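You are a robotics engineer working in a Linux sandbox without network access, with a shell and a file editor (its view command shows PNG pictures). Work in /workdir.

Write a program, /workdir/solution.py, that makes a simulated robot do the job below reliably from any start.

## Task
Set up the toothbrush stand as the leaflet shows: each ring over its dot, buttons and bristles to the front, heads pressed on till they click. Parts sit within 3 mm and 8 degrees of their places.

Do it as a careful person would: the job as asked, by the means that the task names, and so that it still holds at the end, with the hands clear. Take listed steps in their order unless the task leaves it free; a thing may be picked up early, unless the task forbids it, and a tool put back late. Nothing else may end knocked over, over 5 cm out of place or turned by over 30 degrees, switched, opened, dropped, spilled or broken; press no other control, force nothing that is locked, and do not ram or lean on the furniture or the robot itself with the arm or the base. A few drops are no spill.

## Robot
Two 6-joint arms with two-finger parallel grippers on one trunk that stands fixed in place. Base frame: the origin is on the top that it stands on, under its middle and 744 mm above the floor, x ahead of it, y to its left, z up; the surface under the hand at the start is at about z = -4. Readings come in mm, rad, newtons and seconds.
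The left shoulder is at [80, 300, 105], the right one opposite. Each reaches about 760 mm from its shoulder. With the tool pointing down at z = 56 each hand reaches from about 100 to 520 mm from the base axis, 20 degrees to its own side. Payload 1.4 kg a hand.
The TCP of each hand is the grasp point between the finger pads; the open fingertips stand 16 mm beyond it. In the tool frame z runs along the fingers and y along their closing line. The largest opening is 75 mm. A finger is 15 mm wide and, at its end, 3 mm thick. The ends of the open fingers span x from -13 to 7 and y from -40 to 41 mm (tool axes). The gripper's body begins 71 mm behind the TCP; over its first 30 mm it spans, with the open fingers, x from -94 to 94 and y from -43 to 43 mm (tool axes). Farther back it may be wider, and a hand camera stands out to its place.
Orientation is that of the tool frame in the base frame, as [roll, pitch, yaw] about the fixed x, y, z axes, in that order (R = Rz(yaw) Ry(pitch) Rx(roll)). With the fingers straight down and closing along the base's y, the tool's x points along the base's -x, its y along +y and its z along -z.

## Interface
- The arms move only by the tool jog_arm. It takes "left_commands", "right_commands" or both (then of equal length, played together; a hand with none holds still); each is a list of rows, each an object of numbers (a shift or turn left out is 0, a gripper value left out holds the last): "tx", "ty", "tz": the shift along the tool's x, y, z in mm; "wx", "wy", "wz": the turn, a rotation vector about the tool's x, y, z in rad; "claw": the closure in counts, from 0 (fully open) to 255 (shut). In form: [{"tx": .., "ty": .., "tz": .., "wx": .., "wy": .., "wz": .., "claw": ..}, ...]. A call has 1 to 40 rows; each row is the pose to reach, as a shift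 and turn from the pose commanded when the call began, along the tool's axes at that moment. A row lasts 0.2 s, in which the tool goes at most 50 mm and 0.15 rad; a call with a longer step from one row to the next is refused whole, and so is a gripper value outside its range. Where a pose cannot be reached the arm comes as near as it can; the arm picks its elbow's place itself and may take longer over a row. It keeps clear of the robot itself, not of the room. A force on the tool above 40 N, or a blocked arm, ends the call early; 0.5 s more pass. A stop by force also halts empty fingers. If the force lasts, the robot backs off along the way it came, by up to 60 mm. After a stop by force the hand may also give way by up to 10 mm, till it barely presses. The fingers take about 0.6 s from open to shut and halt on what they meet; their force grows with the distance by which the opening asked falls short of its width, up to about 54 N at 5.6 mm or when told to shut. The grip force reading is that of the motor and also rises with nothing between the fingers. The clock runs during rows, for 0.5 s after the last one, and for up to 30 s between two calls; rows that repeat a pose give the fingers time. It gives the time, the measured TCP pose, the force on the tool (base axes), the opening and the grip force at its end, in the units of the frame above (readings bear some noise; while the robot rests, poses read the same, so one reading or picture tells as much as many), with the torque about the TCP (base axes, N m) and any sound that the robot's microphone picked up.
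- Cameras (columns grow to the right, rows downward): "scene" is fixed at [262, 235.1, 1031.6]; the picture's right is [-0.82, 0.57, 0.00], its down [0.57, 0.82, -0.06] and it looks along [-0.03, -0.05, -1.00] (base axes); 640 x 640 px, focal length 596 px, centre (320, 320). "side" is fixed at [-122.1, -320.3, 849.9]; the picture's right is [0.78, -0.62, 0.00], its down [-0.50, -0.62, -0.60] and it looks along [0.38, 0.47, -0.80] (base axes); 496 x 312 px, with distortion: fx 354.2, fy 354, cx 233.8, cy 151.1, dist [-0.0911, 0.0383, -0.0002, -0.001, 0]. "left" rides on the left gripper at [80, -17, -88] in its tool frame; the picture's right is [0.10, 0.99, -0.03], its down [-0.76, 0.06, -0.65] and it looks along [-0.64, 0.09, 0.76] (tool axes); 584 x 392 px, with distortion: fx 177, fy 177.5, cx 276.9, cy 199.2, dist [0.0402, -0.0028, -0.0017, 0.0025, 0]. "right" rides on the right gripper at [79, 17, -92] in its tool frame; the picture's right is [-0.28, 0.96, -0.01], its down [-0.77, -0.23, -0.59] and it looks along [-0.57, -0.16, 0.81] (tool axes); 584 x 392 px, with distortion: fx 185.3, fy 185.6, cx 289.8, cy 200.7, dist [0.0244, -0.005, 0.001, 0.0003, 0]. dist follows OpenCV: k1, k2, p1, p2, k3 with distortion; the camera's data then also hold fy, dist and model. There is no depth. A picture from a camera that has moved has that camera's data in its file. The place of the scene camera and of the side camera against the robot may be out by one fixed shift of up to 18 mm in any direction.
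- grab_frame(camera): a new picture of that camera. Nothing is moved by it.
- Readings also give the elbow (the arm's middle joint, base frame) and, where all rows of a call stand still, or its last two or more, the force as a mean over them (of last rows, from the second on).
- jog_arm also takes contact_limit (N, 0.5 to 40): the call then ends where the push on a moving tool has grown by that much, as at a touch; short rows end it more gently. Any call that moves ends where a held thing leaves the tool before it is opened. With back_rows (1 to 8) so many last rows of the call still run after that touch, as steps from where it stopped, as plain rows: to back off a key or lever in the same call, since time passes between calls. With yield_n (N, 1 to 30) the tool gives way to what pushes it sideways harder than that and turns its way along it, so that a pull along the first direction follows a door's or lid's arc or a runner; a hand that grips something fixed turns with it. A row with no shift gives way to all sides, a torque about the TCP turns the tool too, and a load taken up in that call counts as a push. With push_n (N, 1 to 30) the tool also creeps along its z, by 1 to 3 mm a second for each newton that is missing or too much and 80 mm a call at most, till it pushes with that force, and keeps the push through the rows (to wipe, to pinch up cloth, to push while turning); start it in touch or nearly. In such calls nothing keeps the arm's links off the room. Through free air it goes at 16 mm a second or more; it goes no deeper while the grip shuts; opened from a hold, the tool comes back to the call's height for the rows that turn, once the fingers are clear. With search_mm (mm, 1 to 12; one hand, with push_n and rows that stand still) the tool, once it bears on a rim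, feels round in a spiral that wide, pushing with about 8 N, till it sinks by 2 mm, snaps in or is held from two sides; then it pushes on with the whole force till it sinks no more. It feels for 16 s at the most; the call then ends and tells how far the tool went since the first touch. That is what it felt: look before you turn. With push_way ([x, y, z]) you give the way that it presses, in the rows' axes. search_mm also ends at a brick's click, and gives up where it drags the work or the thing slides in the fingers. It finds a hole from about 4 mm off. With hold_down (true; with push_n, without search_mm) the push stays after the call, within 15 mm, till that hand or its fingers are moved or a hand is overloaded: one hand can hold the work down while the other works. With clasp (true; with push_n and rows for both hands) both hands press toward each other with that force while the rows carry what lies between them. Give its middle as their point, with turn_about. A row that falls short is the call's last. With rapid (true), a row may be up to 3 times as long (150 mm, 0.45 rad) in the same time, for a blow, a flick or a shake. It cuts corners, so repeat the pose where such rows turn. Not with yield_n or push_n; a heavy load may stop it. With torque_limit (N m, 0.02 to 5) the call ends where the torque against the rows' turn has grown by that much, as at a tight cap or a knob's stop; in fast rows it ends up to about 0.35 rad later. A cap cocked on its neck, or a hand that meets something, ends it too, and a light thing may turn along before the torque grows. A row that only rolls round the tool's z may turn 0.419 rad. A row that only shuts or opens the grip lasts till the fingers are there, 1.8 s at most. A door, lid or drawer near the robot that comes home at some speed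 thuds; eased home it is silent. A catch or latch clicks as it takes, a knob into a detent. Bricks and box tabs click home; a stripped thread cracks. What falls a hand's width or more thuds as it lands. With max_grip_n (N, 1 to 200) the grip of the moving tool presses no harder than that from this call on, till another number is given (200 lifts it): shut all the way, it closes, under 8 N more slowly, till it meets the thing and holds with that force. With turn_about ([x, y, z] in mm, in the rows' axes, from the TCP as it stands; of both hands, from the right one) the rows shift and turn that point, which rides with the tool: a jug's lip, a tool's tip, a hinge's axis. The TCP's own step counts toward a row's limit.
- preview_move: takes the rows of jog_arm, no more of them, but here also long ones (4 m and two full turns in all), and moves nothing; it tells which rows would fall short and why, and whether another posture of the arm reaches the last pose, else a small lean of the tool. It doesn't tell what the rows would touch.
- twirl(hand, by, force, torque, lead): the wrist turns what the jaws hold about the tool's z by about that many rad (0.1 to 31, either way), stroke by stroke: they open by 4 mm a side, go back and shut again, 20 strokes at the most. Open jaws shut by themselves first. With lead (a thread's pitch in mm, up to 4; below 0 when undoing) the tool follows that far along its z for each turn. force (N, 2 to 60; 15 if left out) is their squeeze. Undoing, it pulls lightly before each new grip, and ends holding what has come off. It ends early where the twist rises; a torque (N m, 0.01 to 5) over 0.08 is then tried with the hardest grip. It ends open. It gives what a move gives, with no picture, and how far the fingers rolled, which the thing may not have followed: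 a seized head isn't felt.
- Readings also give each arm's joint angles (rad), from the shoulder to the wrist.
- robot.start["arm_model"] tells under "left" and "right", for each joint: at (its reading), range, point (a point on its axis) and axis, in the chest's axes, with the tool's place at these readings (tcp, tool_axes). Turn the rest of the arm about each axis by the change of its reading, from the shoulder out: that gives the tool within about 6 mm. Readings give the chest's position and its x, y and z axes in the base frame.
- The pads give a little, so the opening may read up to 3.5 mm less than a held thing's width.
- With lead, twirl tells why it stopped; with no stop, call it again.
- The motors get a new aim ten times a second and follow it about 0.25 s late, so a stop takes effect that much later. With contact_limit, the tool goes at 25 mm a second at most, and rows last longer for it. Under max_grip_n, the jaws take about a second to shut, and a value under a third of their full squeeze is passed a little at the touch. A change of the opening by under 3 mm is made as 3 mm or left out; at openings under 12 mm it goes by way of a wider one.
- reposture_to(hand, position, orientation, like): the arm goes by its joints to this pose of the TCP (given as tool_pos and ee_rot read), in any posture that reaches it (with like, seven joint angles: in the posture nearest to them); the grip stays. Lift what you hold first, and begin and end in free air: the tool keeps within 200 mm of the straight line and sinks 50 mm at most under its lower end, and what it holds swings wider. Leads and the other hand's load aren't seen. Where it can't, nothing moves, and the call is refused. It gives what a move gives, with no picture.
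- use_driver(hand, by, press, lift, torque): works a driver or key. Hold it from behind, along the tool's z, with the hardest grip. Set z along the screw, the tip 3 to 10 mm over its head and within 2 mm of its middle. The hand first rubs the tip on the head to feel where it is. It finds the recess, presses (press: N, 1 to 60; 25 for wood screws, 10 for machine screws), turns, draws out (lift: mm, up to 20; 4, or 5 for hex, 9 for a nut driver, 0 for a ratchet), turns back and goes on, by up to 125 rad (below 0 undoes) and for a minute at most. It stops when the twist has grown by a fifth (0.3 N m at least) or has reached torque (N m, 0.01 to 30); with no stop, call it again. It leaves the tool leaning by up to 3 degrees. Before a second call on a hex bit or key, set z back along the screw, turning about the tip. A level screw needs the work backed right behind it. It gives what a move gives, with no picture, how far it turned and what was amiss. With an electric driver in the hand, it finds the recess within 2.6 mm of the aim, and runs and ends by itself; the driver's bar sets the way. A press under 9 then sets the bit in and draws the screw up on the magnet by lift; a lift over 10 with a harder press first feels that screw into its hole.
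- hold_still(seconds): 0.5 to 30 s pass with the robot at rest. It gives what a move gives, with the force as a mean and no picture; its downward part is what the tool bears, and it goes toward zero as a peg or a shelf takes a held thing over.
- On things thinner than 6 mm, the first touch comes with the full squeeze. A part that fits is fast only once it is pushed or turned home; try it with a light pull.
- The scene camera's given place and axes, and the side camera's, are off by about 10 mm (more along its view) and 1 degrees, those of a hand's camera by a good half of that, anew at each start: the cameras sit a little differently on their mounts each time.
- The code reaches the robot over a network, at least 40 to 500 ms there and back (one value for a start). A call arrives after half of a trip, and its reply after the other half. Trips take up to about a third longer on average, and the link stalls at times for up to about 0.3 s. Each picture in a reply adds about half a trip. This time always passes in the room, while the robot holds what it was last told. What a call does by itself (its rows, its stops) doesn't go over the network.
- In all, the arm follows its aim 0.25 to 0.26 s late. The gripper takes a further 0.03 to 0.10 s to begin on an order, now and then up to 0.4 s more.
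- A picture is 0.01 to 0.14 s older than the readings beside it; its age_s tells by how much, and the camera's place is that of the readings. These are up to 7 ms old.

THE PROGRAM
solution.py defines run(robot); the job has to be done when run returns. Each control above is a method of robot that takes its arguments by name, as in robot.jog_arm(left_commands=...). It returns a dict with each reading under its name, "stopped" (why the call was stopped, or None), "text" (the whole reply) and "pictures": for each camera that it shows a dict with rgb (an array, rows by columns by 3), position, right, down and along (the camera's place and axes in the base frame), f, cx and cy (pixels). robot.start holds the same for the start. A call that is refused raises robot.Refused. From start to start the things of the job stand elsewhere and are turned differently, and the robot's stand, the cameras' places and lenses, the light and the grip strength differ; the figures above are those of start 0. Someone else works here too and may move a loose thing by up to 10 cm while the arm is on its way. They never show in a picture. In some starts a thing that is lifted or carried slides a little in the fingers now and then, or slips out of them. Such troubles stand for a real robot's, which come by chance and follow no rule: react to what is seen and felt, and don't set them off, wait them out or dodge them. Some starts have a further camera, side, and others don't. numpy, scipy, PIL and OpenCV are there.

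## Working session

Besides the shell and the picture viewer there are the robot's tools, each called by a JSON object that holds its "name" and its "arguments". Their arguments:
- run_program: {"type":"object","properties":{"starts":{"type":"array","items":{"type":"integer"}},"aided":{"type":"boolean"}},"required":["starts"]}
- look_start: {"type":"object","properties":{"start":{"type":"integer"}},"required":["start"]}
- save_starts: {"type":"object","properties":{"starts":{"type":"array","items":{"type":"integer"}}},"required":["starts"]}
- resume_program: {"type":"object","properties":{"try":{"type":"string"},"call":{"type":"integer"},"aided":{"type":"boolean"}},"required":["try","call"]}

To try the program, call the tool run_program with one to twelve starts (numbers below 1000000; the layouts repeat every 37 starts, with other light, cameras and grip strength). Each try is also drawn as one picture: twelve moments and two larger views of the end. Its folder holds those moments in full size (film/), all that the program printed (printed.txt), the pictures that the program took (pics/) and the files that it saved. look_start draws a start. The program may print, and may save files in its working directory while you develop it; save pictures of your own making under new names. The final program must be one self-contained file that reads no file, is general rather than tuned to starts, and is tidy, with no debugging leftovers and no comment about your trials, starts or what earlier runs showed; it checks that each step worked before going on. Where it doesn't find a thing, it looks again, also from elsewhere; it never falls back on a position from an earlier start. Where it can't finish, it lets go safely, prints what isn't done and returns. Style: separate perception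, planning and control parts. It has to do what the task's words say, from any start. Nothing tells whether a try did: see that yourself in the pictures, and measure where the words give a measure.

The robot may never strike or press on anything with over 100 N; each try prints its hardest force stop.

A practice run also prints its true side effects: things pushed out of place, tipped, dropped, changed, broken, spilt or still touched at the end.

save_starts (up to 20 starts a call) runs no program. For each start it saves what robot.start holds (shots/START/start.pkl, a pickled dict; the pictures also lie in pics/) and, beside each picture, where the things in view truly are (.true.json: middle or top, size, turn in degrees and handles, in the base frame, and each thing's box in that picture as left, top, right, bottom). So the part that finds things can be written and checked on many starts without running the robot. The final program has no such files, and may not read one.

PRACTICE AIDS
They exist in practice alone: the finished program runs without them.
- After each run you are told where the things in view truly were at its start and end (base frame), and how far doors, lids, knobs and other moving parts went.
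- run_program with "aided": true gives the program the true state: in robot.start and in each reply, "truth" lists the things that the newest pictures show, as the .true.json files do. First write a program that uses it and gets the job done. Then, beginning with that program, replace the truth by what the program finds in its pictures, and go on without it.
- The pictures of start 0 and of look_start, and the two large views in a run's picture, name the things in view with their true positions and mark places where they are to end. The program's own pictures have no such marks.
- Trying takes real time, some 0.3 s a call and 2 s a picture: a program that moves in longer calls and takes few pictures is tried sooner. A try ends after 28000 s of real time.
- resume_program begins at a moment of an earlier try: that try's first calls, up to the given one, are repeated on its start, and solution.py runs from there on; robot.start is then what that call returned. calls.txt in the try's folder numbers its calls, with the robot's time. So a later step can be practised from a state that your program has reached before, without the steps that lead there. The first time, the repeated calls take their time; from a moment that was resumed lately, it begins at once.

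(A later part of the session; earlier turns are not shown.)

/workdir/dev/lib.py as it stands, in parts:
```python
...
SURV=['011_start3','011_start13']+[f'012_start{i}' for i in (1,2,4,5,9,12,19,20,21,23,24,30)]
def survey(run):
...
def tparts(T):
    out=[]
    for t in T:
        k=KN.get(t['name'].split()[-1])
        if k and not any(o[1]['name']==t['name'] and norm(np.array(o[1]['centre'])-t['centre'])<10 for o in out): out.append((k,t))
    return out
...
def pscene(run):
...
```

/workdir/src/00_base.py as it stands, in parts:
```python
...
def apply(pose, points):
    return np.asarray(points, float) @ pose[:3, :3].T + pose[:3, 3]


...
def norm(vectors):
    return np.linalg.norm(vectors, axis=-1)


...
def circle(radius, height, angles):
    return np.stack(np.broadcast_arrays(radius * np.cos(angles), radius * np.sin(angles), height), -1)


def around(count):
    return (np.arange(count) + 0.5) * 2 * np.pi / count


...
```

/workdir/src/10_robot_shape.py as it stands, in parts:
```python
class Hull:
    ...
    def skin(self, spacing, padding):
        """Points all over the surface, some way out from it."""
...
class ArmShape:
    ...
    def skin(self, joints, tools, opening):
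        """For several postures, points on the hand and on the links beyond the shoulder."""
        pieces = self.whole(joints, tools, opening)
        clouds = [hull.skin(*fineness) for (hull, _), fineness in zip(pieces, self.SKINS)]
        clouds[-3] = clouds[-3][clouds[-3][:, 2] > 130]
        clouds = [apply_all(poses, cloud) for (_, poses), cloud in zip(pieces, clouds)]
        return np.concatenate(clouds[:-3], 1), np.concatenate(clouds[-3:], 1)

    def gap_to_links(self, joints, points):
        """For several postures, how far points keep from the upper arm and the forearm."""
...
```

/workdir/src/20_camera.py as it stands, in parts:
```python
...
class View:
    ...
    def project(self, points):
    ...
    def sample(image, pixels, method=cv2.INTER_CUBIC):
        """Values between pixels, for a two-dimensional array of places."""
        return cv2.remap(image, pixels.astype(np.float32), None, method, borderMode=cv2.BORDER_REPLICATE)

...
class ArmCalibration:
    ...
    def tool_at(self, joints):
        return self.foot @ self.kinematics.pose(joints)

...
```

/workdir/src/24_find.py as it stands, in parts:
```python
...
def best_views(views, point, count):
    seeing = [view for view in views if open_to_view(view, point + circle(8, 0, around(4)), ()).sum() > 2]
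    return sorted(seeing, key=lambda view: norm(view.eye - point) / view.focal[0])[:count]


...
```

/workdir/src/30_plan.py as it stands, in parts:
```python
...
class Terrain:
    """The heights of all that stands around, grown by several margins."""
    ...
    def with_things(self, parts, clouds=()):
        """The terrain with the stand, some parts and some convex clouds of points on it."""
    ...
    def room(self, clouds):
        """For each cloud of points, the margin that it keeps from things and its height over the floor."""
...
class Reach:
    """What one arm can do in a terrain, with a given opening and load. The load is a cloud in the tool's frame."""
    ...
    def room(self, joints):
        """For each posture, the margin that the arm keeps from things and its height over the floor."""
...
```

```bash
cd /workdir/dev; cat > t34.py <<'E'
import lib; from lib import *
for r in SURV:
    V,cal,sh,S,T=pscene(r); TP=tparts(T)
    A=np.array([p.middle for p in S.parts]); B=np.array([min([t['centre'] for k,t in TP if k is p.kind],key=lambda c:norm(p.middle-c)) for p in S.parts]); D=A-B
    M=np.c_[np.ones(len(A)),(B[:,:2]-[300,0])/100]; c=np.linalg.lstsq(M,D,rcond=None)[0]
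    e=[]
    for p in S.parts:
        if p.kind is COVER:
            pts=apply(p.pose,p.shape.scale*np.array([circle(8,z,around(12)) for z in (1,27)])); b=[]
            for v in best_views(V,p.middle,8):
                t=v.sample(v.tints,v.project(pts))@[-1,1,0]; b.append(np.diff(np.percentile(t,25,axis=1))[0])
            e.append(np.mean(b))
    print(r[-2:],c[0],c[1],c[2],(D-M@c).std(0),np.array(e))
G=Terrain(S).with_things(S.parts); R=Reach(cal['left'],sh['left'],G,40)
q=np.array([PARKED,cal['left'].home+[0,-.3,0,0,0,0]]); h,l=sh['left'].skin(q,cal['left'].tool_at(q),40); print(h.shape,l.shape,G.room(h),G.room(l),sh['left'].gap_to_links(q,h),cal['left'].kinematics.lengths,cal['left'].kinematics.tip)
E
python t34.py
```

```text
t3 [-2.22  1.31 -4.29] [ 0.28 -0.3  -1.55] [0.21 0.26 0.11] [1.08 0.34 0.57] [0.14 0.25 0.61]
13 [-1.85  0.21 -2.59] [ 0.91  0.63 -0.83] [-0.05  0.48  0.08] [1.08 0.71 0.64] [0.21 0.69 0.05]
t1 [-1.98 -0.58 -3.44] [ 0.08  0.24 -1.25] [-0.32  0.1   0.3 ] [0.67 0.36 0.37] [0.29 0.17 0.43]
t2 [-1.45 -0.3  -2.73] [ 0.06  0.12 -0.49] [-0.07  0.06 -0.  ] [0.64 0.36 0.62] [0.19 0.25 0.42]
t4 [-1.07  0.86 -2.92] [ 0.1   0.12 -0.66] [-0.01 -0.13  0.13] [0.64 0.39 0.47] [0.24 0.4  0.39]
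t5 [-3.04  0.03 -2.11] [-0.2   0.3  -1.41] [-0.34 -0.    0.2 ] [1.37 0.37 0.51] [0.14 0.28 0.5 ]
t9 [-2.4   0.13 -2.81] [-0.2   0.19 -1.33] [-0.17  0.07  0.09] [1.13 0.53 0.49] [0.24 0.14 0.45]
12 [ 0.07  1.06 -4.31] [ 0.56 -0.63 -0.99] [ 0.62  0.21 -0.29] [1.05 0.29 0.64] [0.19 0.39 0.51]
19 [-2.01  0.72 -3.83] [ 0.23 -0.32 -1.34] [ 0.26  0.22 -0.12] [1.03 0.38 0.34] [0.21 0.29 0.03]
20 [-1.15  0.33 -1.86] [-0.18 -0.63 -1.06] [ 0.31 -0.04 -0.02] [0.68 0.5  0.62] [0.27 0.2  0.27]
21 [-1.93  0.29 -1.94] [-0.42 -0.23 -1.67] [ 0.09  0.03 -0.18] [1.15 0.31 0.55] [0.13 0.32 0.34]
23 [-2.12  0.4  -3.14] [-0.63 -0.62 -0.54] [ 0.19 -0.16  0.1 ] [0.54 0.73 0.76] [0.14 0.12 0.33]
24 [-3.12 -0.59 -2.52] [-0.2   0.61 -1.02] [-0.5   0.11  0.29] [1.16 0.65 0.44] [0.31 0.24 0.07]
30 [-0.59  0.6  -2.49] [ 0.18  0.52 -0.86] [-0.24  0.01  0.28] [0.86 0.45 0.39] [0.02 0.09 0.43]
(2, 1786, 3) (2, 765, 3) (array([22, 22]), array([260.48, 194.57], dtype=float32)) (array([22, 22]), array([197.38, 238.2 ], dtype=float32)) [ 1.42 -0.44] (np.float64(20.00099997500125), np.float64(263.97975301147625), np.float64(252.24898414067002), np.float64(73.94215639846932)) [ 44.07  -0.02 166.3 ]
```

```bash
cd /workdir/dev; cat > t35.py <<'E'
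import lib; from lib import *
A=[]
for r in SURV:
    s,V,F,cal,X,T=survey(r)
    for h in HANDS: v=cal[h].values; A.append(np.r_[v[:18]*1e3,v[18:21],v[21:24]*1e3,v[24:27],v[27:]*1e3])
A=np.array(A); np.set_printoptions(precision=1)
for sl in (slice(0,6),slice(6,12),slice(12,18),slice(18,24),slice(24,30)): print(A[:,sl].mean(0),A[:,sl].std(0))
print(A[:6,24:])
E
python t35.py
```

```text
[ -0.1   4.2  -6.5   0.4  -0.4 -12.7] [ 5.   4.7  6.2 35.5 24.8 41.3]
[ 0.   1.   1.4  3.7 14.7  0. ] [0.  0.2 0.3 0.9 3.1 0. ]
[-2.6 -0.6 -0.5 -0.5 -0.9 -1.1] [0.3 0.1 0.1 0.1 0.2 0.2]
[-1.5 -1.7  5.2 -0.5  0.5 -2.2] [3.3 3.4 6.9 6.5 6.7 8.3]
[ 0.  0.  0. -0. -0. -0.] [0.8 0.8 0.4 0.7 0.7 0.1]
[[ 0.8  1.  -0.1  0.1  0.7  0.2]
 [-0.8 -1.   0.1 -0.1 -0.7 -0.1]
 [-0.7  0.2  0.2  0.3  0.9  0. ]
 [ 0.7 -0.2 -0.2 -0.4 -0.9 -0.1]
 [-0.5 -0.2  0.7 -0.1 -0.1  0. ]
 [ 0.5  0.2 -0.7 -0.1  0.1 -0.1]]
```

```bash
cd /workdir && ls -la . src dev && wc -l src/*.py
```

```text
.:
total 40
drwxr-xr-x  8 agent agent 4096 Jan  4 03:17 .
drwxr-xr-x 22 root  root  4096 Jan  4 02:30 ..
drwxr-xr-x  4 agent agent 4096 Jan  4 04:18 dev
drwxr-xr-x  2 agent agent 4096 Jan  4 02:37 pics
drwxr-xr-x 26 agent agent 4096 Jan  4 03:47 runs
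drwxr-xr-x 41 agent agent 4096 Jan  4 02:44 shots
-rw-r--r--  1 agent agent 1761 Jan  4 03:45 solution.py
drwxr-xr-x  2 agent agent 4096 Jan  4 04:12 src
drwxr-xr-x  3 agent agent 4096 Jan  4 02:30 start0

dev:
total 3272
drwxr-xr-x 4 agent agent    4096 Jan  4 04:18 .
drwxr-xr-x 8 agent agent    4096 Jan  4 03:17 ..
drwxr-xr-x 2 agent agent    4096 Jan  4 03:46 __pycache__
-rw-r--r-- 1 agent agent    4472 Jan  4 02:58 ba.py
-rw-r--r-- 1 agent agent 1312950 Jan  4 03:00 ba_005_start0.pkl
-rw-r--r-- 1 agent agent 1407467 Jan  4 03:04 ba_005_start2.pkl
drwxr-xr-x 2 agent agent    4096 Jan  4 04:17 cache
-rw-r--r-- 1 agent agent   56191 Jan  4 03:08 cal_005_start0.pkl
-rw-r--r-- 1 agent agent   57391 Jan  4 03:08 cal_005_start2.pkl
-rw-r--r-- 1 agent agent    1761 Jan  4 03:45 collect.py
-rw-r--r-- 1 agent agent  250769 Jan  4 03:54 cols.pkl
-rw-r--r-- 1 agent agent    1240 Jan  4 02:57 common.py
-rw-r--r-- 1 agent agent    2463 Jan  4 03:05 fiterr.py
-rw-r--r-- 1 agent agent   34023 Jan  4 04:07 fits.pkl
-rw-r--r-- 1 agent agent    1286 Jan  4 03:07 geo0.py
-rw-r--r-- 1 agent agent    4522 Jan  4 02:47 kin.py
-rw-r--r-- 1 agent agent    8449 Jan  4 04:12 lib.py
-rw-r--r-- 1 agent agent    3661 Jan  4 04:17 o0.txt
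-rw-r--r-- 1 agent agent    5235 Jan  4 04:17 o1.txt
-rw-r--r-- 1 agent agent     412 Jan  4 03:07 t1.py
-rw-r--r-- 1 agent agent     710 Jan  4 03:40 t10.py
-rw-r--r-- 1 agent agent     897 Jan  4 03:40 t11.py
-rw-r--r-- 1 agent agent    1436 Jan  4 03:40 t12.py
-rw-r--r-- 1 agent agent    3158 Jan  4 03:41 t13.py
-rw-r--r-- 1 agent agent    1178 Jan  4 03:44 t14.py
-rw-r--r-- 1 agent agent     991 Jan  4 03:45 t15.py
-rw-r--r-- 1 agent agent     364 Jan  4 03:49 t16.py
-rw-r--r-- 1 agent agent     448 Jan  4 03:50 t17.py
-rw-r--r-- 1 agent agent    1947 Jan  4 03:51 t18.py
-rw-r--r-- 1 agent agent     757 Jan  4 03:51 t19.py
-rw-r--r-- 1 agent agent    1544 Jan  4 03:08 t2.py
-rw-r--r-- 1 agent agent     603 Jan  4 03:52 t20.py
-rw-r--r-- 1 agent agent     207 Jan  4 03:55 t21.py
-rw-r--r-- 1 agent agent    1070 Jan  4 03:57 t22.py
-rw-r--r-- 1 agent agent    1024 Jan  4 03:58 t23.py
-rw-r--r-- 1 agent agent    1151 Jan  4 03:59 t24.py
-rw-r--r-- 1 agent agent     368 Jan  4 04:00 t25.py
-rw-r--r-- 1 agent agent     547 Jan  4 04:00 t26.py
-rw-r--r-- 1 agent agent    1006 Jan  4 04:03 t27.py
-rw-r--r-- 1 agent agent     712 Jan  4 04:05 t28.py
-rw-r--r-- 1 agent agent    1062 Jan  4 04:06 t29.py
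-rw-r--r-- 1 agent agent     954 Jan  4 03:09 t3.py
-rw-r--r-- 1 agent agent    1683 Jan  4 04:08 t30.py
-rw-r--r-- 1 agent agent     973 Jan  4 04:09 t31.py
-rw-r--r-- 1 agent agent     840 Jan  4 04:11 t32.py
-rw-r--r-- 1 agent agent    1092 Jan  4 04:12 t33.py
-rw-r--r-- 1 agent agent    1053 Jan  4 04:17 t34.py
-rw-r--r-- 1 agent agent     363 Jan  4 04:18 t35.py
-rw-r--r-- 1 agent agent     729 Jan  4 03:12 t4.py
-rw-r--r-- 1 agent agent    1170 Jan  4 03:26 t5.py
-rw-r--r-- 1 agent agent     482 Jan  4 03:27 t6.py
-rw-r--r-- 1 agent agent     189 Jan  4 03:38 t7.py
-rw-r--r-- 1 agent agent     404 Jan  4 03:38 t8.py
-rw-r--r-- 1 agent agent    1063 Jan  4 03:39 t9.py

src:
total 108
drwxr-xr-x 2 agent agent  4096 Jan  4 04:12 .
drwxr-xr-x 8 agent agent  4096 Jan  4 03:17 ..
-rw-r--r-- 1 agent agent  7564 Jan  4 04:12 00_base.py
-rw-r--r-- 1 agent agent  8017 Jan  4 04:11 05_things.py
-rw-r--r-- 1 agent agent  4300 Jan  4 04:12 10_robot_shape.py
-rw-r--r-- 1 agent agent 13170 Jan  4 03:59 20_camera.py
-rw-r--r-- 1 agent agent  4080 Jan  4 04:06 21_colour.py
-rw-r--r-- 1 agent agent  4613 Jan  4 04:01 22_edges.py
-rw-r--r-- 1 agent agent 14186 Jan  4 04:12 24_find.py
-rw-r--r-- 1 agent agent  5302 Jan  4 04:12 26_scene.py
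-rw-r--r-- 1 agent agent 12499 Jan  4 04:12 30_plan.py
-rw-r--r-- 1 agent agent  6846 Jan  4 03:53 50_arm.py
  203 src/00_base.py
  150 src/05_things.py
   81 src/10_robot_shape.py
  257 src/20_camera.py
   77 src/21_colour.py
   88 src/22_edges.py
  263 src/24_find.py
   92 src/26_scene.py
  235 src/30_plan.py
  146 src/50_arm.py
 1592 total
```

```bash
cd /workdir && cat src/00_base.py src/05_things.py src/10_robot_shape.py
```

```text
"""Sets up the toothbrush stand: handles, rings, heads, covers and cups, in the leaflet's order.

Lengths are in mm and angles in rad. A pose is a 4x4 matrix in the base frame.
"""
import copy
import functools
import itertools
from dataclasses import dataclass, replace

import cv2
import numpy as np
from scipy import ndimage, stats
from scipy.linalg import block_diag
from scipy.sparse import coo_matrix
from scipy.sparse.csgraph import connected_components, dijkstra
from scipy.spatial import ConvexHull
from scipy.spatial.transform import Rotation

HANDS = ("left", "right")
UP = np.array([0.0, 0.0, 1.0])


class Trouble(Exception):
    """A step did not work out."""


# ======================================================================================
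# Geometry
# ======================================================================================

def axis_turn(axis, angle):
    """Rotation matrices about a coordinate axis; the angle may be an array."""
    angle = np.asarray(angle, float)
    i, j = (axis + 1) % 3, (axis + 2) % 3
    out = np.zeros(angle.shape + (3, 3))
    out[..., axis, axis] = 1
    out[..., i, i] = out[..., j, j] = np.cos(angle)
    out[..., j, i] = np.sin(angle)
    out[..., i, j] = -np.sin(angle)
    return out


def rot_x(angle):
    return axis_turn(0, angle)


def rot_y(angle):
    return axis_turn(1, angle)


def rot_z(angle):
    return axis_turn(2, angle)


def rot_exp(vector):
    return Rotation.from_rotvec(np.array(vector, float)).as_matrix()


def rot_log(matrix):
    return Rotation.from_matrix(matrix).as_rotvec()


def make_pose(rotation=np.eye(3), position=(0, 0, 0)):
    rotation, position = np.asarray(rotation), np.asarray(position, float)
    out = np.zeros(np.broadcast_shapes(rotation.shape[:-2], position.shape[:-1]) + (4, 4))
    out[..., :3, :3], out[..., :3, 3], out[..., 3, 3] = rotation, position, 1
    return out


def invert(pose):
    return np.linalg.inv(pose)


def apply(pose, points):
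    return np.asarray(points, float) @ pose[:3, :3].T + pose[:3, 3]


def apply_all(poses, points):
    """A cloud of points under each of several poses."""
    return np.float32(points) @ np.float32(poses[:, :3, :3]).swapaxes(1, 2) + np.float32(poses[:, None, :3, 3])


def unapply(pose, points):
    return (np.asarray(points, float) - pose[:3, 3]) @ pose[:3, :3]


def shifted(pose, shift):
    return make_pose(pose[..., :3, :3], pose[..., :3, 3] + shift)


def turned_about(point, vector):
    """The motion that turns by a rotation vector about a point."""
    rotation = rot_exp(vector)
    return make_pose(rotation, point - rotation @ point)


def blend(first, second, shares):
    """Poses on the straight way between two poses."""
    shares = np.asarray(shares, float)[:, None]
    turn = rot_log(first[:3, :3].T @ second[:3, :3])
    return make_pose(first[:3, :3] @ rot_exp(shares * turn),
                     first[:3, 3] + shares * (second[:3, 3] - first[:3, 3]))


def norm(vectors):
    return np.linalg.norm(vectors, axis=-1)


def unit(vectors):
    return vectors / np.maximum(norm(vectors), 1e-9)[..., None]


def wrap(angle):
    return (angle + np.pi) % (2 * np.pi) - np.pi


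def heading(vector):
    return np.arctan2(vector[..., 1], vector[..., 0])


def swing(source, target):
    """The shortest rotation vector that takes one direction to another."""
    cross = np.cross(source, target)
    return unit(cross) * np.arctan2(norm(cross), np.dot(source, target))


def circle(radius, height, angles):
    return np.stack(np.broadcast_arrays(radius * np.cos(angles), radius * np.sin(angles), height), -1)


def around(count):
    return (np.arange(count) + 0.5) * 2 * np.pi / count


class Kinematics:
    """One arm as its motors see it: base yaw, three pitch joints, wrist yaw and roll."""

    LINK_MASSES = (1.5, 1.0, 0.5, 1.0)

    def __init__(self, start, hand):
        model = start["arm_model"][hand]
        chest = np.array(start["chest position"])
        points, at = np.array(model["point"]) + chest, model["at"]
        forearm = points[4] - points[3]
        side_axis = np.array(model["axis"][5])
        wrist = points[5] + side_axis * ((points[6] - points[5]) @ side_axis)
        self.base = np.array([points[0, 0], points[0, 1], points[1, 2]])
        self.lengths = (norm((points[1] - points[0])[:2]), norm(points[3] - points[1]),
                        norm(forearm), norm(wrist - points[4]))
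        self.bend = at[1] + at[3] - np.arctan2(norm(forearm[:2]), forearm[2])
        self.tip = np.array(model["tool_axes"]) @ (np.array(model["tcp"]) + chest - wrist)
        ranges = np.array(model["range"])
        self.limits = np.array([sorted(ranges[0] * np.sign(model["axis"][0][2])), ranges[1], ranges[3],
                                ranges[4], ranges[5] - np.pi / 2, ranges[6]])

    def frames(self, q):
        """A point on each joint's axis, the axes and the tool's pose."""
        q = np.moveaxis(np.asarray(q, float), -1, 0)
        yaw = rot_z(q[0])
        shoulder = self.base + yaw[..., 0] * self.lengths[0]
        elbow = shoulder + (yaw @ rot_y(q[1]))[..., 2] * self.lengths[1]
        knuckle = elbow + (yaw @ rot_y(q[1] + q[2] - self.bend))[..., 2] * self.lengths[2]
        pitch = yaw @ rot_y(q[1] + q[2] + q[3])
        wrist = knuckle + pitch[..., 2] * self.lengths[3]
        tool = pitch @ rot_x(q[4]) @ rot_z(q[5])
        points = np.stack([np.broadcast_to(self.base, wrist.shape), shoulder, elbow, knuckle, wrist, wrist], -2)
        axes = np.stack([yaw[..., 2], yaw[..., 1], yaw[..., 1], yaw[..., 1], pitch[..., 0], tool[..., 2]], -2)
        return points, axes, make_pose(tool, wrist + tool @ self.tip)

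    def pose(self, q):
        return self.frames(q)[2]

    def solve(self, pose):
        """Joint angles for tool poses; NaN where they are out of reach."""
        offset, upper, fore, link = self.lengths
        wrist = pose[..., :3, 3] - pose[..., :3, :3] @ self.tip - self.base
        yaw = heading(wrist)
        local = rot_z(-yaw) @ pose[..., :3, :3]
        side = -np.arcsin(np.clip(local[..., 1, 2], -1, 1))
        pitch = np.arctan2(local[..., 0, 2], local[..., 2, 2]) % (2 * np.pi)
        roll = heading((rot_x(-side) @ rot_y(-pitch) @ local)[..., 0])
        out = norm(wrist[..., :2]) - offset - link * np.sin(pitch)
        up = wrist[..., 2] - link * np.cos(pitch)
        cosine = (out ** 2 + up ** 2 - upper ** 2 - fore ** 2) / (2 * upper * fore)
        fold = np.arccos(np.where(abs(cosine) < 1, cosine, np.nan))
        lift = np.arctan2(out, up) - np.arctan2(fore * np.sin(fold), upper + fore * cosine)
        return np.stack([yaw, lift, fold + self.bend, pitch - lift - fold - self.bend, side, roll], -1)

    def slack(self, q):
        """How far postures are from the nearest joint limit or from full stretch."""
        room = np.minimum(q - self.limits[:, 0], self.limits[:, 1] - q).min(-1)
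        return np.nan_to_num(np.minimum(room, q[..., 2] - self.bend - 0.25), nan=-1.0)

    def gravity(self, q):
        """Rough torques of the arm's own weight on its joints, in N m."""
        points, axes, tool = self.frames(q)
        centres = [(points[1] + points[2]) / 2, (points[2] + points[3]) / 2,
                   (points[3] + 3 * points[4]) / 4, points[4] + tool[:3, :3] @ [6, 0, 52]]
        torques = np.zeros(6)
        for last, mass, centre in zip((2, 3, 4, 6), self.LINK_MASSES, centres):
            moments = np.cross(centre - points[:last], -9.81e-3 * mass * UP)
            torques[:last] += (axes[:last] * moments).sum(1)
        return torques


# ======================================================================================
# The things of the job, at their nominal size
# ======================================================================================

class Shape:
    """A rigid thing, as creases that can show as edges and as a stack of thin discs.

    A crease is a point, a tangent and the normals of the two faces that meet there.
    A disc is a centre, an axis, a radius, the slope of its rim and half its thickness.
    """

    def __init__(self, scale):
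        self.scale = scale
        self.creases = np.zeros((0, 4, 3))
        self.marks = np.zeros((0, 4, 3))
        self.discs = np.zeros((0, 9))

    def middle(self):
        return UP * self.creases[:, 0, 2].max() / 2

    def add_wall(self, profile, centres, angles, pose=np.eye(4)):
        """Adds the creases of a profile of (radius, height) that is swept around some centres."""
        profile = self.scale * np.array(profile, float)
        steps = np.diff(np.vstack([profile[0] * [0, 1], profile, profile[-1] * [0, 1]]), axis=0)
        normals = unit(steps[:, ::-1] * [1, -1])
        for corner, below, above in zip(profile, normals, normals[1:]):
            rows = np.stack([self.scale * centres + circle(*corner, angles), circle(1, 0, angles + np.pi / 2),
                             circle(*below, angles), circle(*above, angles)], 1) @ pose[:3, :3].T
            rows[:, 0] += pose[:3, 3]
            self.creases = np.vstack([self.creases, rows])

    def add_round(self, profile, rotation=np.eye(3), position=(0, 0, 0)):
        pose = make_pose(rotation, self.scale * np.array(position))
        self.add_wall(profile, 0, around(int(10 + 2 * max(radius for radius, _ in profile))), pose)
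        for low, high in itertools.pairwise(self.scale * np.array(profile, float)):
            count = int(np.ceil((high[1] - low[1]) / 2.5))
            for share in (np.arange(count) + 0.5) / max(count, 1):
                radius, height = low + share * (high - low)
                disc = np.r_[apply(pose, height * UP), pose[:3, 2], radius, np.divide(*(high - low)),
                             (high[1] - low[1]) / count / 2]
                self.discs = np.vstack([self.discs, disc])

    def add_mark(self, points, tangents, normals):
        """Adds the border of a painted patch."""
        rows = np.stack(np.broadcast_arrays(self.scale * points, tangents, 0 * points, normals), 1)
        self.marks = np.vstack([self.marks, rows])

    def outline(self, eye, marks=True):
        """Points of the edges that an eye can see, each with the direction out of the thing."""
        creases = np.vstack([self.creases, self.marks]) if marks else self.creases
        sight = eye - creases[:, 0]
        first, second = ((creases[:, 2:] * sight[:, None]).sum(2) > 0.02 * norm(sight)[:, None]).T
        outward = unit(np.cross(creases[:, 1], sight)) * np.where(second, 1, -1)[:, None]
        points, directions = [creases[first != second, 0]], [outward[first != second]]
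        centres, axes, radii, slopes, _ = np.hsplit(self.discs, [3, 6, 7, 8])
        rise = ((eye - centres) * axes).sum(1, keepdims=True)
        level = eye - centres - rise * axes
        cosine = (radii + slopes * rise) / np.maximum(norm(level), 1e-6)[:, None]
        grazed = abs(cosine[:, 0]) < 1
        for side in (-1, 1):
            radial = cosine * unit(level) + side * np.sqrt(abs(1 - cosine ** 2)) * np.cross(axes, unit(level))
            points.append((centres + radii * radial)[grazed])
            directions.append(unit(radial - slopes * axes)[grazed])
        points, directions = np.vstack(points), np.vstack(directions)
        seen = ~self.hides(eye, points + 0.6 * directions, 0.0, behind=not marks)
        return points[seen], directions[seen]

    def hides(self, eye, points, margin, behind=False):
        """Which lines of sight pass through the thing, before their points or also behind them."""
        centres, axes, (radii, slopes, halves) = self.discs[:, :3] - eye, self.discs[:, 3:6], self.discs[:, 6:].T
        rays = unit(points - eye)
        climb, height, ahead = rays @ axes.T + 1e-9, (centres * axes).sum(1), rays @ centres.T
        nearest = (ahead - climb * height) / np.maximum(1 - climb ** 2, 1e-9)
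        nearest = np.clip(nearest, height / climb - halves / abs(climb), height / climb + halves / abs(climb))
        radial = nearest ** 2 - 2 * nearest * ahead + (centres ** 2).sum(1) - (nearest * climb - height) ** 2
        inside = radial < (radii + slopes * (nearest * climb - height) + margin) ** 2
        return (inside & (nearest > 0) & (behind | (nearest < norm(points - eye)[:, None]))).any(1)

    def rims(self, count=12):
        """Points around each disc."""
        centres, axes, radii = self.discs[:, None, :3], self.discs[:, None, 3:6], self.discs[:, None, 6:7]
        sideways, angles = np.array([0.0, 1.0, 0.0]), around(count)[:, None]
        return centres + radii * (np.cos(angles) * sideways + np.sin(angles) * np.cross(axes, sideways))


@dataclass(frozen=True)
class Kind:
    """A sort of part. Its frame has its origin under its foot, z up and x to its front."""
    name: str
    profile: tuple
    plainest: float
    keyed: bool = False
    reversible: bool = False
    taper: float = 0.0

    @property
    def radius(self):
        return max(radius for radius, _ in self.profile)


HANDLE = Kind("handle", ((12.0, 0), (13.6, 2), (13.6, 98), (11.0, 125), (4.3, 125), (4.3, 142), (1.3, 147),
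                         (1.3, 153.5)), 110, keyed=True)
RING = Kind("ring", ((9.3, 0), (10.4, 1.2), (10.4, 7.8), (9.3, 9)), 8, reversible=True)
HEAD = Kind("head", ((7.7, 0), (7.4, 22), (3.5, 47), (3.3, 62)), 66, keyed=True)
COVER = Kind("cover", ((11.6, 0), (11.6, 26.8), (11.0, 27.8)), 26)
CUP = Kind("cup", ((21.6, 0), (27.1, 77.5)), 60, taper=0.071)
BRUSH, BRUSH_HEIGHT = ((5.0, -4), (6.3, -3), (6.3, 2.1), (5.6, 2.1), (5.6, 8.8)), 67.5
CIRCLE_MARKS = {RING: ((5.1, 9, 1), (5.1, 0, -1)), COVER: ((11.5, 27.3, 1), (11.5, 27.3, -1)), CUP: ((24.9, 77.5, 1),)}
PANEL_HEIGHTS, PANEL_ANGLE = (36, 103), 0.645

PLATE, PLATE_CORNER, PLATE_TOP = ((28, 0), (28, 15), (26, 18)), (22, 134), 18
DOTS, DOT_RADIUS = np.array([(30, 56 * k, PLATE_TOP) for k in (-1, 0, 1)]), 10.3
SOCKETS, SOCKET_SIZE = np.array([(-10.5, 56 * k, PLATE_TOP) for k in (-1, 0, 1)]), (18.5, 22)
CUP_SEATS, CUP_SEAT_SIZE = np.array([(0, 126 * k, PLATE_TOP) for k in (-1, 1)]), (27.5, 8)


@functools.cache
def part_shape(kind, scale):
    shape = Shape(scale)
    shape.add_round(kind.profile)
    if kind is HEAD:
        shape.add_round(BRUSH, rot_y(np.pi / 2), BRUSH_HEIGHT * UP)
    for radius, height, facing in CIRCLE_MARKS.get(kind, ()):
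        angles = around(int(10 + 2 * radius))
        shape.add_mark(circle(radius, height, angles), circle(facing, 0, angles + np.pi / 2), facing * UP)
    if kind is HANDLE:
        arc = np.linspace(-0.8, 0.8, 7) * PANEL_ANGLE
        for side, height in zip((-1, 1), PANEL_HEIGHTS):
            shape.add_mark(circle(kind.radius, np.linspace(*PANEL_HEIGHTS, 24)[1:-1], side * PANEL_ANGLE),
                           side * UP, circle(1, 0, side * PANEL_ANGLE))
            shape.add_mark(circle(kind.radius, height, arc), circle(-side, 0, arc + np.pi / 2), circle(1, 0, arc))
    return shape


@functools.cache
def stand_shape(scale):
    shape = Shape(scale)
    angles = around(32)
    signs = np.sign(circle(1, 0, angles))
    along = np.linspace(-0.97, 0.97, 40)
    centres = np.vstack([signs] + [np.c_[0 * along + side, along, 0 * along] for side in (1, -1)]
                        + [np.c_[along, 0 * along + side, 0 * along][::3] for side in (1, -1)])
    turns = np.r_[angles, np.repeat([0, np.pi], 40), np.repeat([np.pi / 2, -np.pi / 2], 14)]
    shape.add_wall(PLATE, centres * np.r_[PLATE_CORNER, 0], turns)
    for dot in DOTS:
        shape.add_mark(dot + circle(DOT_RADIUS, 0, angles), circle(1, 0, angles + np.pi / 2), UP)
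    return shape


class Hull:
    """A convex piece of the robot."""

    def __init__(self, corners):
        self.corners = np.array(corners, float)
        self.faces = ConvexHull(self.corners)
        ends = self.corners[self.faces.simplices]
        self.rim = np.unique(np.linspace(ends, np.roll(ends, 1, 1), 5).reshape(-1, 3).round(3), axis=0)

    @classmethod
    def box(cls, xs, ys, zs):
        return cls(list(itertools.product(xs, ys, zs)))

    @classmethod
    def loft(cls, *sections):
        """The hull of rectangles, each given by its x range, y range and z."""
        return cls([(x, y, z) for xs, ys, z in sections for x in xs for y in ys])

    @functools.cache
    def skin(self, spacing, padding):
        """Points all over the surface, some way out from it."""
        points = []
        for (first, *rest), plane in zip(self.corners[self.faces.simplices], self.faces.equations):
            shares = np.linspace(0, 1, int(2 * norm(rest - first).max() / spacing) + 2)
            shares = np.array([pair for pair in itertools.product(shares, shares) if sum(pair) < 1.001])
            points.append(first + shares @ (rest - first) + padding * plane[:3])
        points = np.vstack(points)
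        points = points[np.argsort(-norm(points - self.corners.mean(0)))]
        return points[np.unique(np.floor(points / spacing), axis=0, return_index=True)[1]]


class ArmShape:
    """The room that an arm takes up."""

    FINGER = (((-3, 5), 3, 16), ((-30, 6), 7.5, -9), ((-54, 6), 17, -30), ((-96, 6), 26, -48), ((-96, 6), 27, -66))
    PALM = (Hull.box((-96, 8), (-44, 44), (-95, -63)), Hull.box((-76, -12), (-32, 32), (-200, -92)))
    LINK_WIDTHS = ((36, 44), (34, 36), (34, 36))
    SKINS = ((4, 0), (7, 0), (9, 1)) * 2 + ((11, 2),) * 2 + ((8, 3),) * 2 + ((18, 6),) * 3

    def __init__(self, kinematics, mount):
        self.kinematics = kinematics
        self.fingers = [(side, Hull.loft(*[(xs, (0, side * thick), z) for xs, thick, z in sections]))
                        for side in (-1, 1) for sections in (self.FINGER[:2], self.FINGER[1:3], self.FINGER[2:])]
        housing = apply(mount, Hull.box((-15, 15), (-12, 22), (-34, 0)).corners)
        strut = Hull.box((-7, 7), (-7, 7), (-7, 7)).corners
        self.camera = (Hull(housing), Hull(np.vstack([strut + housing.mean(0), strut + [-15, 0, -125]])))
        self.links = [Hull.box((-thick, thick), (-wide, wide), (-thick, length + thick))
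                      for (thick, wide), length in zip(self.LINK_WIDTHS, kinematics.lengths[1:])]

    def hand(self, tool, opening):
        """The gripper's hulls, each with its pose."""
        return ([(hull, tool @ make_pose(position=(0, side * opening / 2, 0))) for side, hull in self.fingers]
                + [(hull, tool) for hull in self.PALM])

    def whole(self, joints, tool, opening):
        points, axes, _ = self.kinematics.frames(joints)
        pieces = self.hand(tool, opening) + [(hull, tool) for hull in self.camera]
        for k, hull in enumerate(self.links, 1):
            along, across = unit(points[..., k + 1, :] - points[..., k, :]), axes[..., k, :]
            pieces.append((hull, make_pose(np.stack([np.cross(across, along), across, along], -1), points[..., k, :])))
        return pieces

    def skin(self, joints, tools, opening):
        """For several postures, points on the hand and on the links beyond the shoulder."""
        pieces = self.whole(joints, tools, opening)
        clouds = [hull.skin(*fineness) for (hull, _), fineness in zip(pieces, self.SKINS)]
        clouds[-3] = clouds[-3][clouds[-3][:, 2] > 130]
        clouds = [apply_all(poses, cloud) for (_, poses), cloud in zip(pieces, clouds)]
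        return np.concatenate(clouds[:-3], 1), np.concatenate(clouds[-3:], 1)

    def gap_to_links(self, joints, points):
        """For several postures, how far points keep from the upper arm and the forearm."""
        ends = np.float32(self.kinematics.frames(joints)[0][:, None])
        gaps = []
        for k in (1, 2):
            offsets, link = points - ends[:, :, k], ends[:, :, k + 1] - ends[:, :, k]
            shares = np.clip((offsets * link).sum(2) / (link ** 2).sum(2), 0, 1)
            gaps.append(norm(offsets - shares[..., None] * link).min(1) - max(self.LINK_WIDTHS[k - 1]))
        return np.minimum(*gaps)
```

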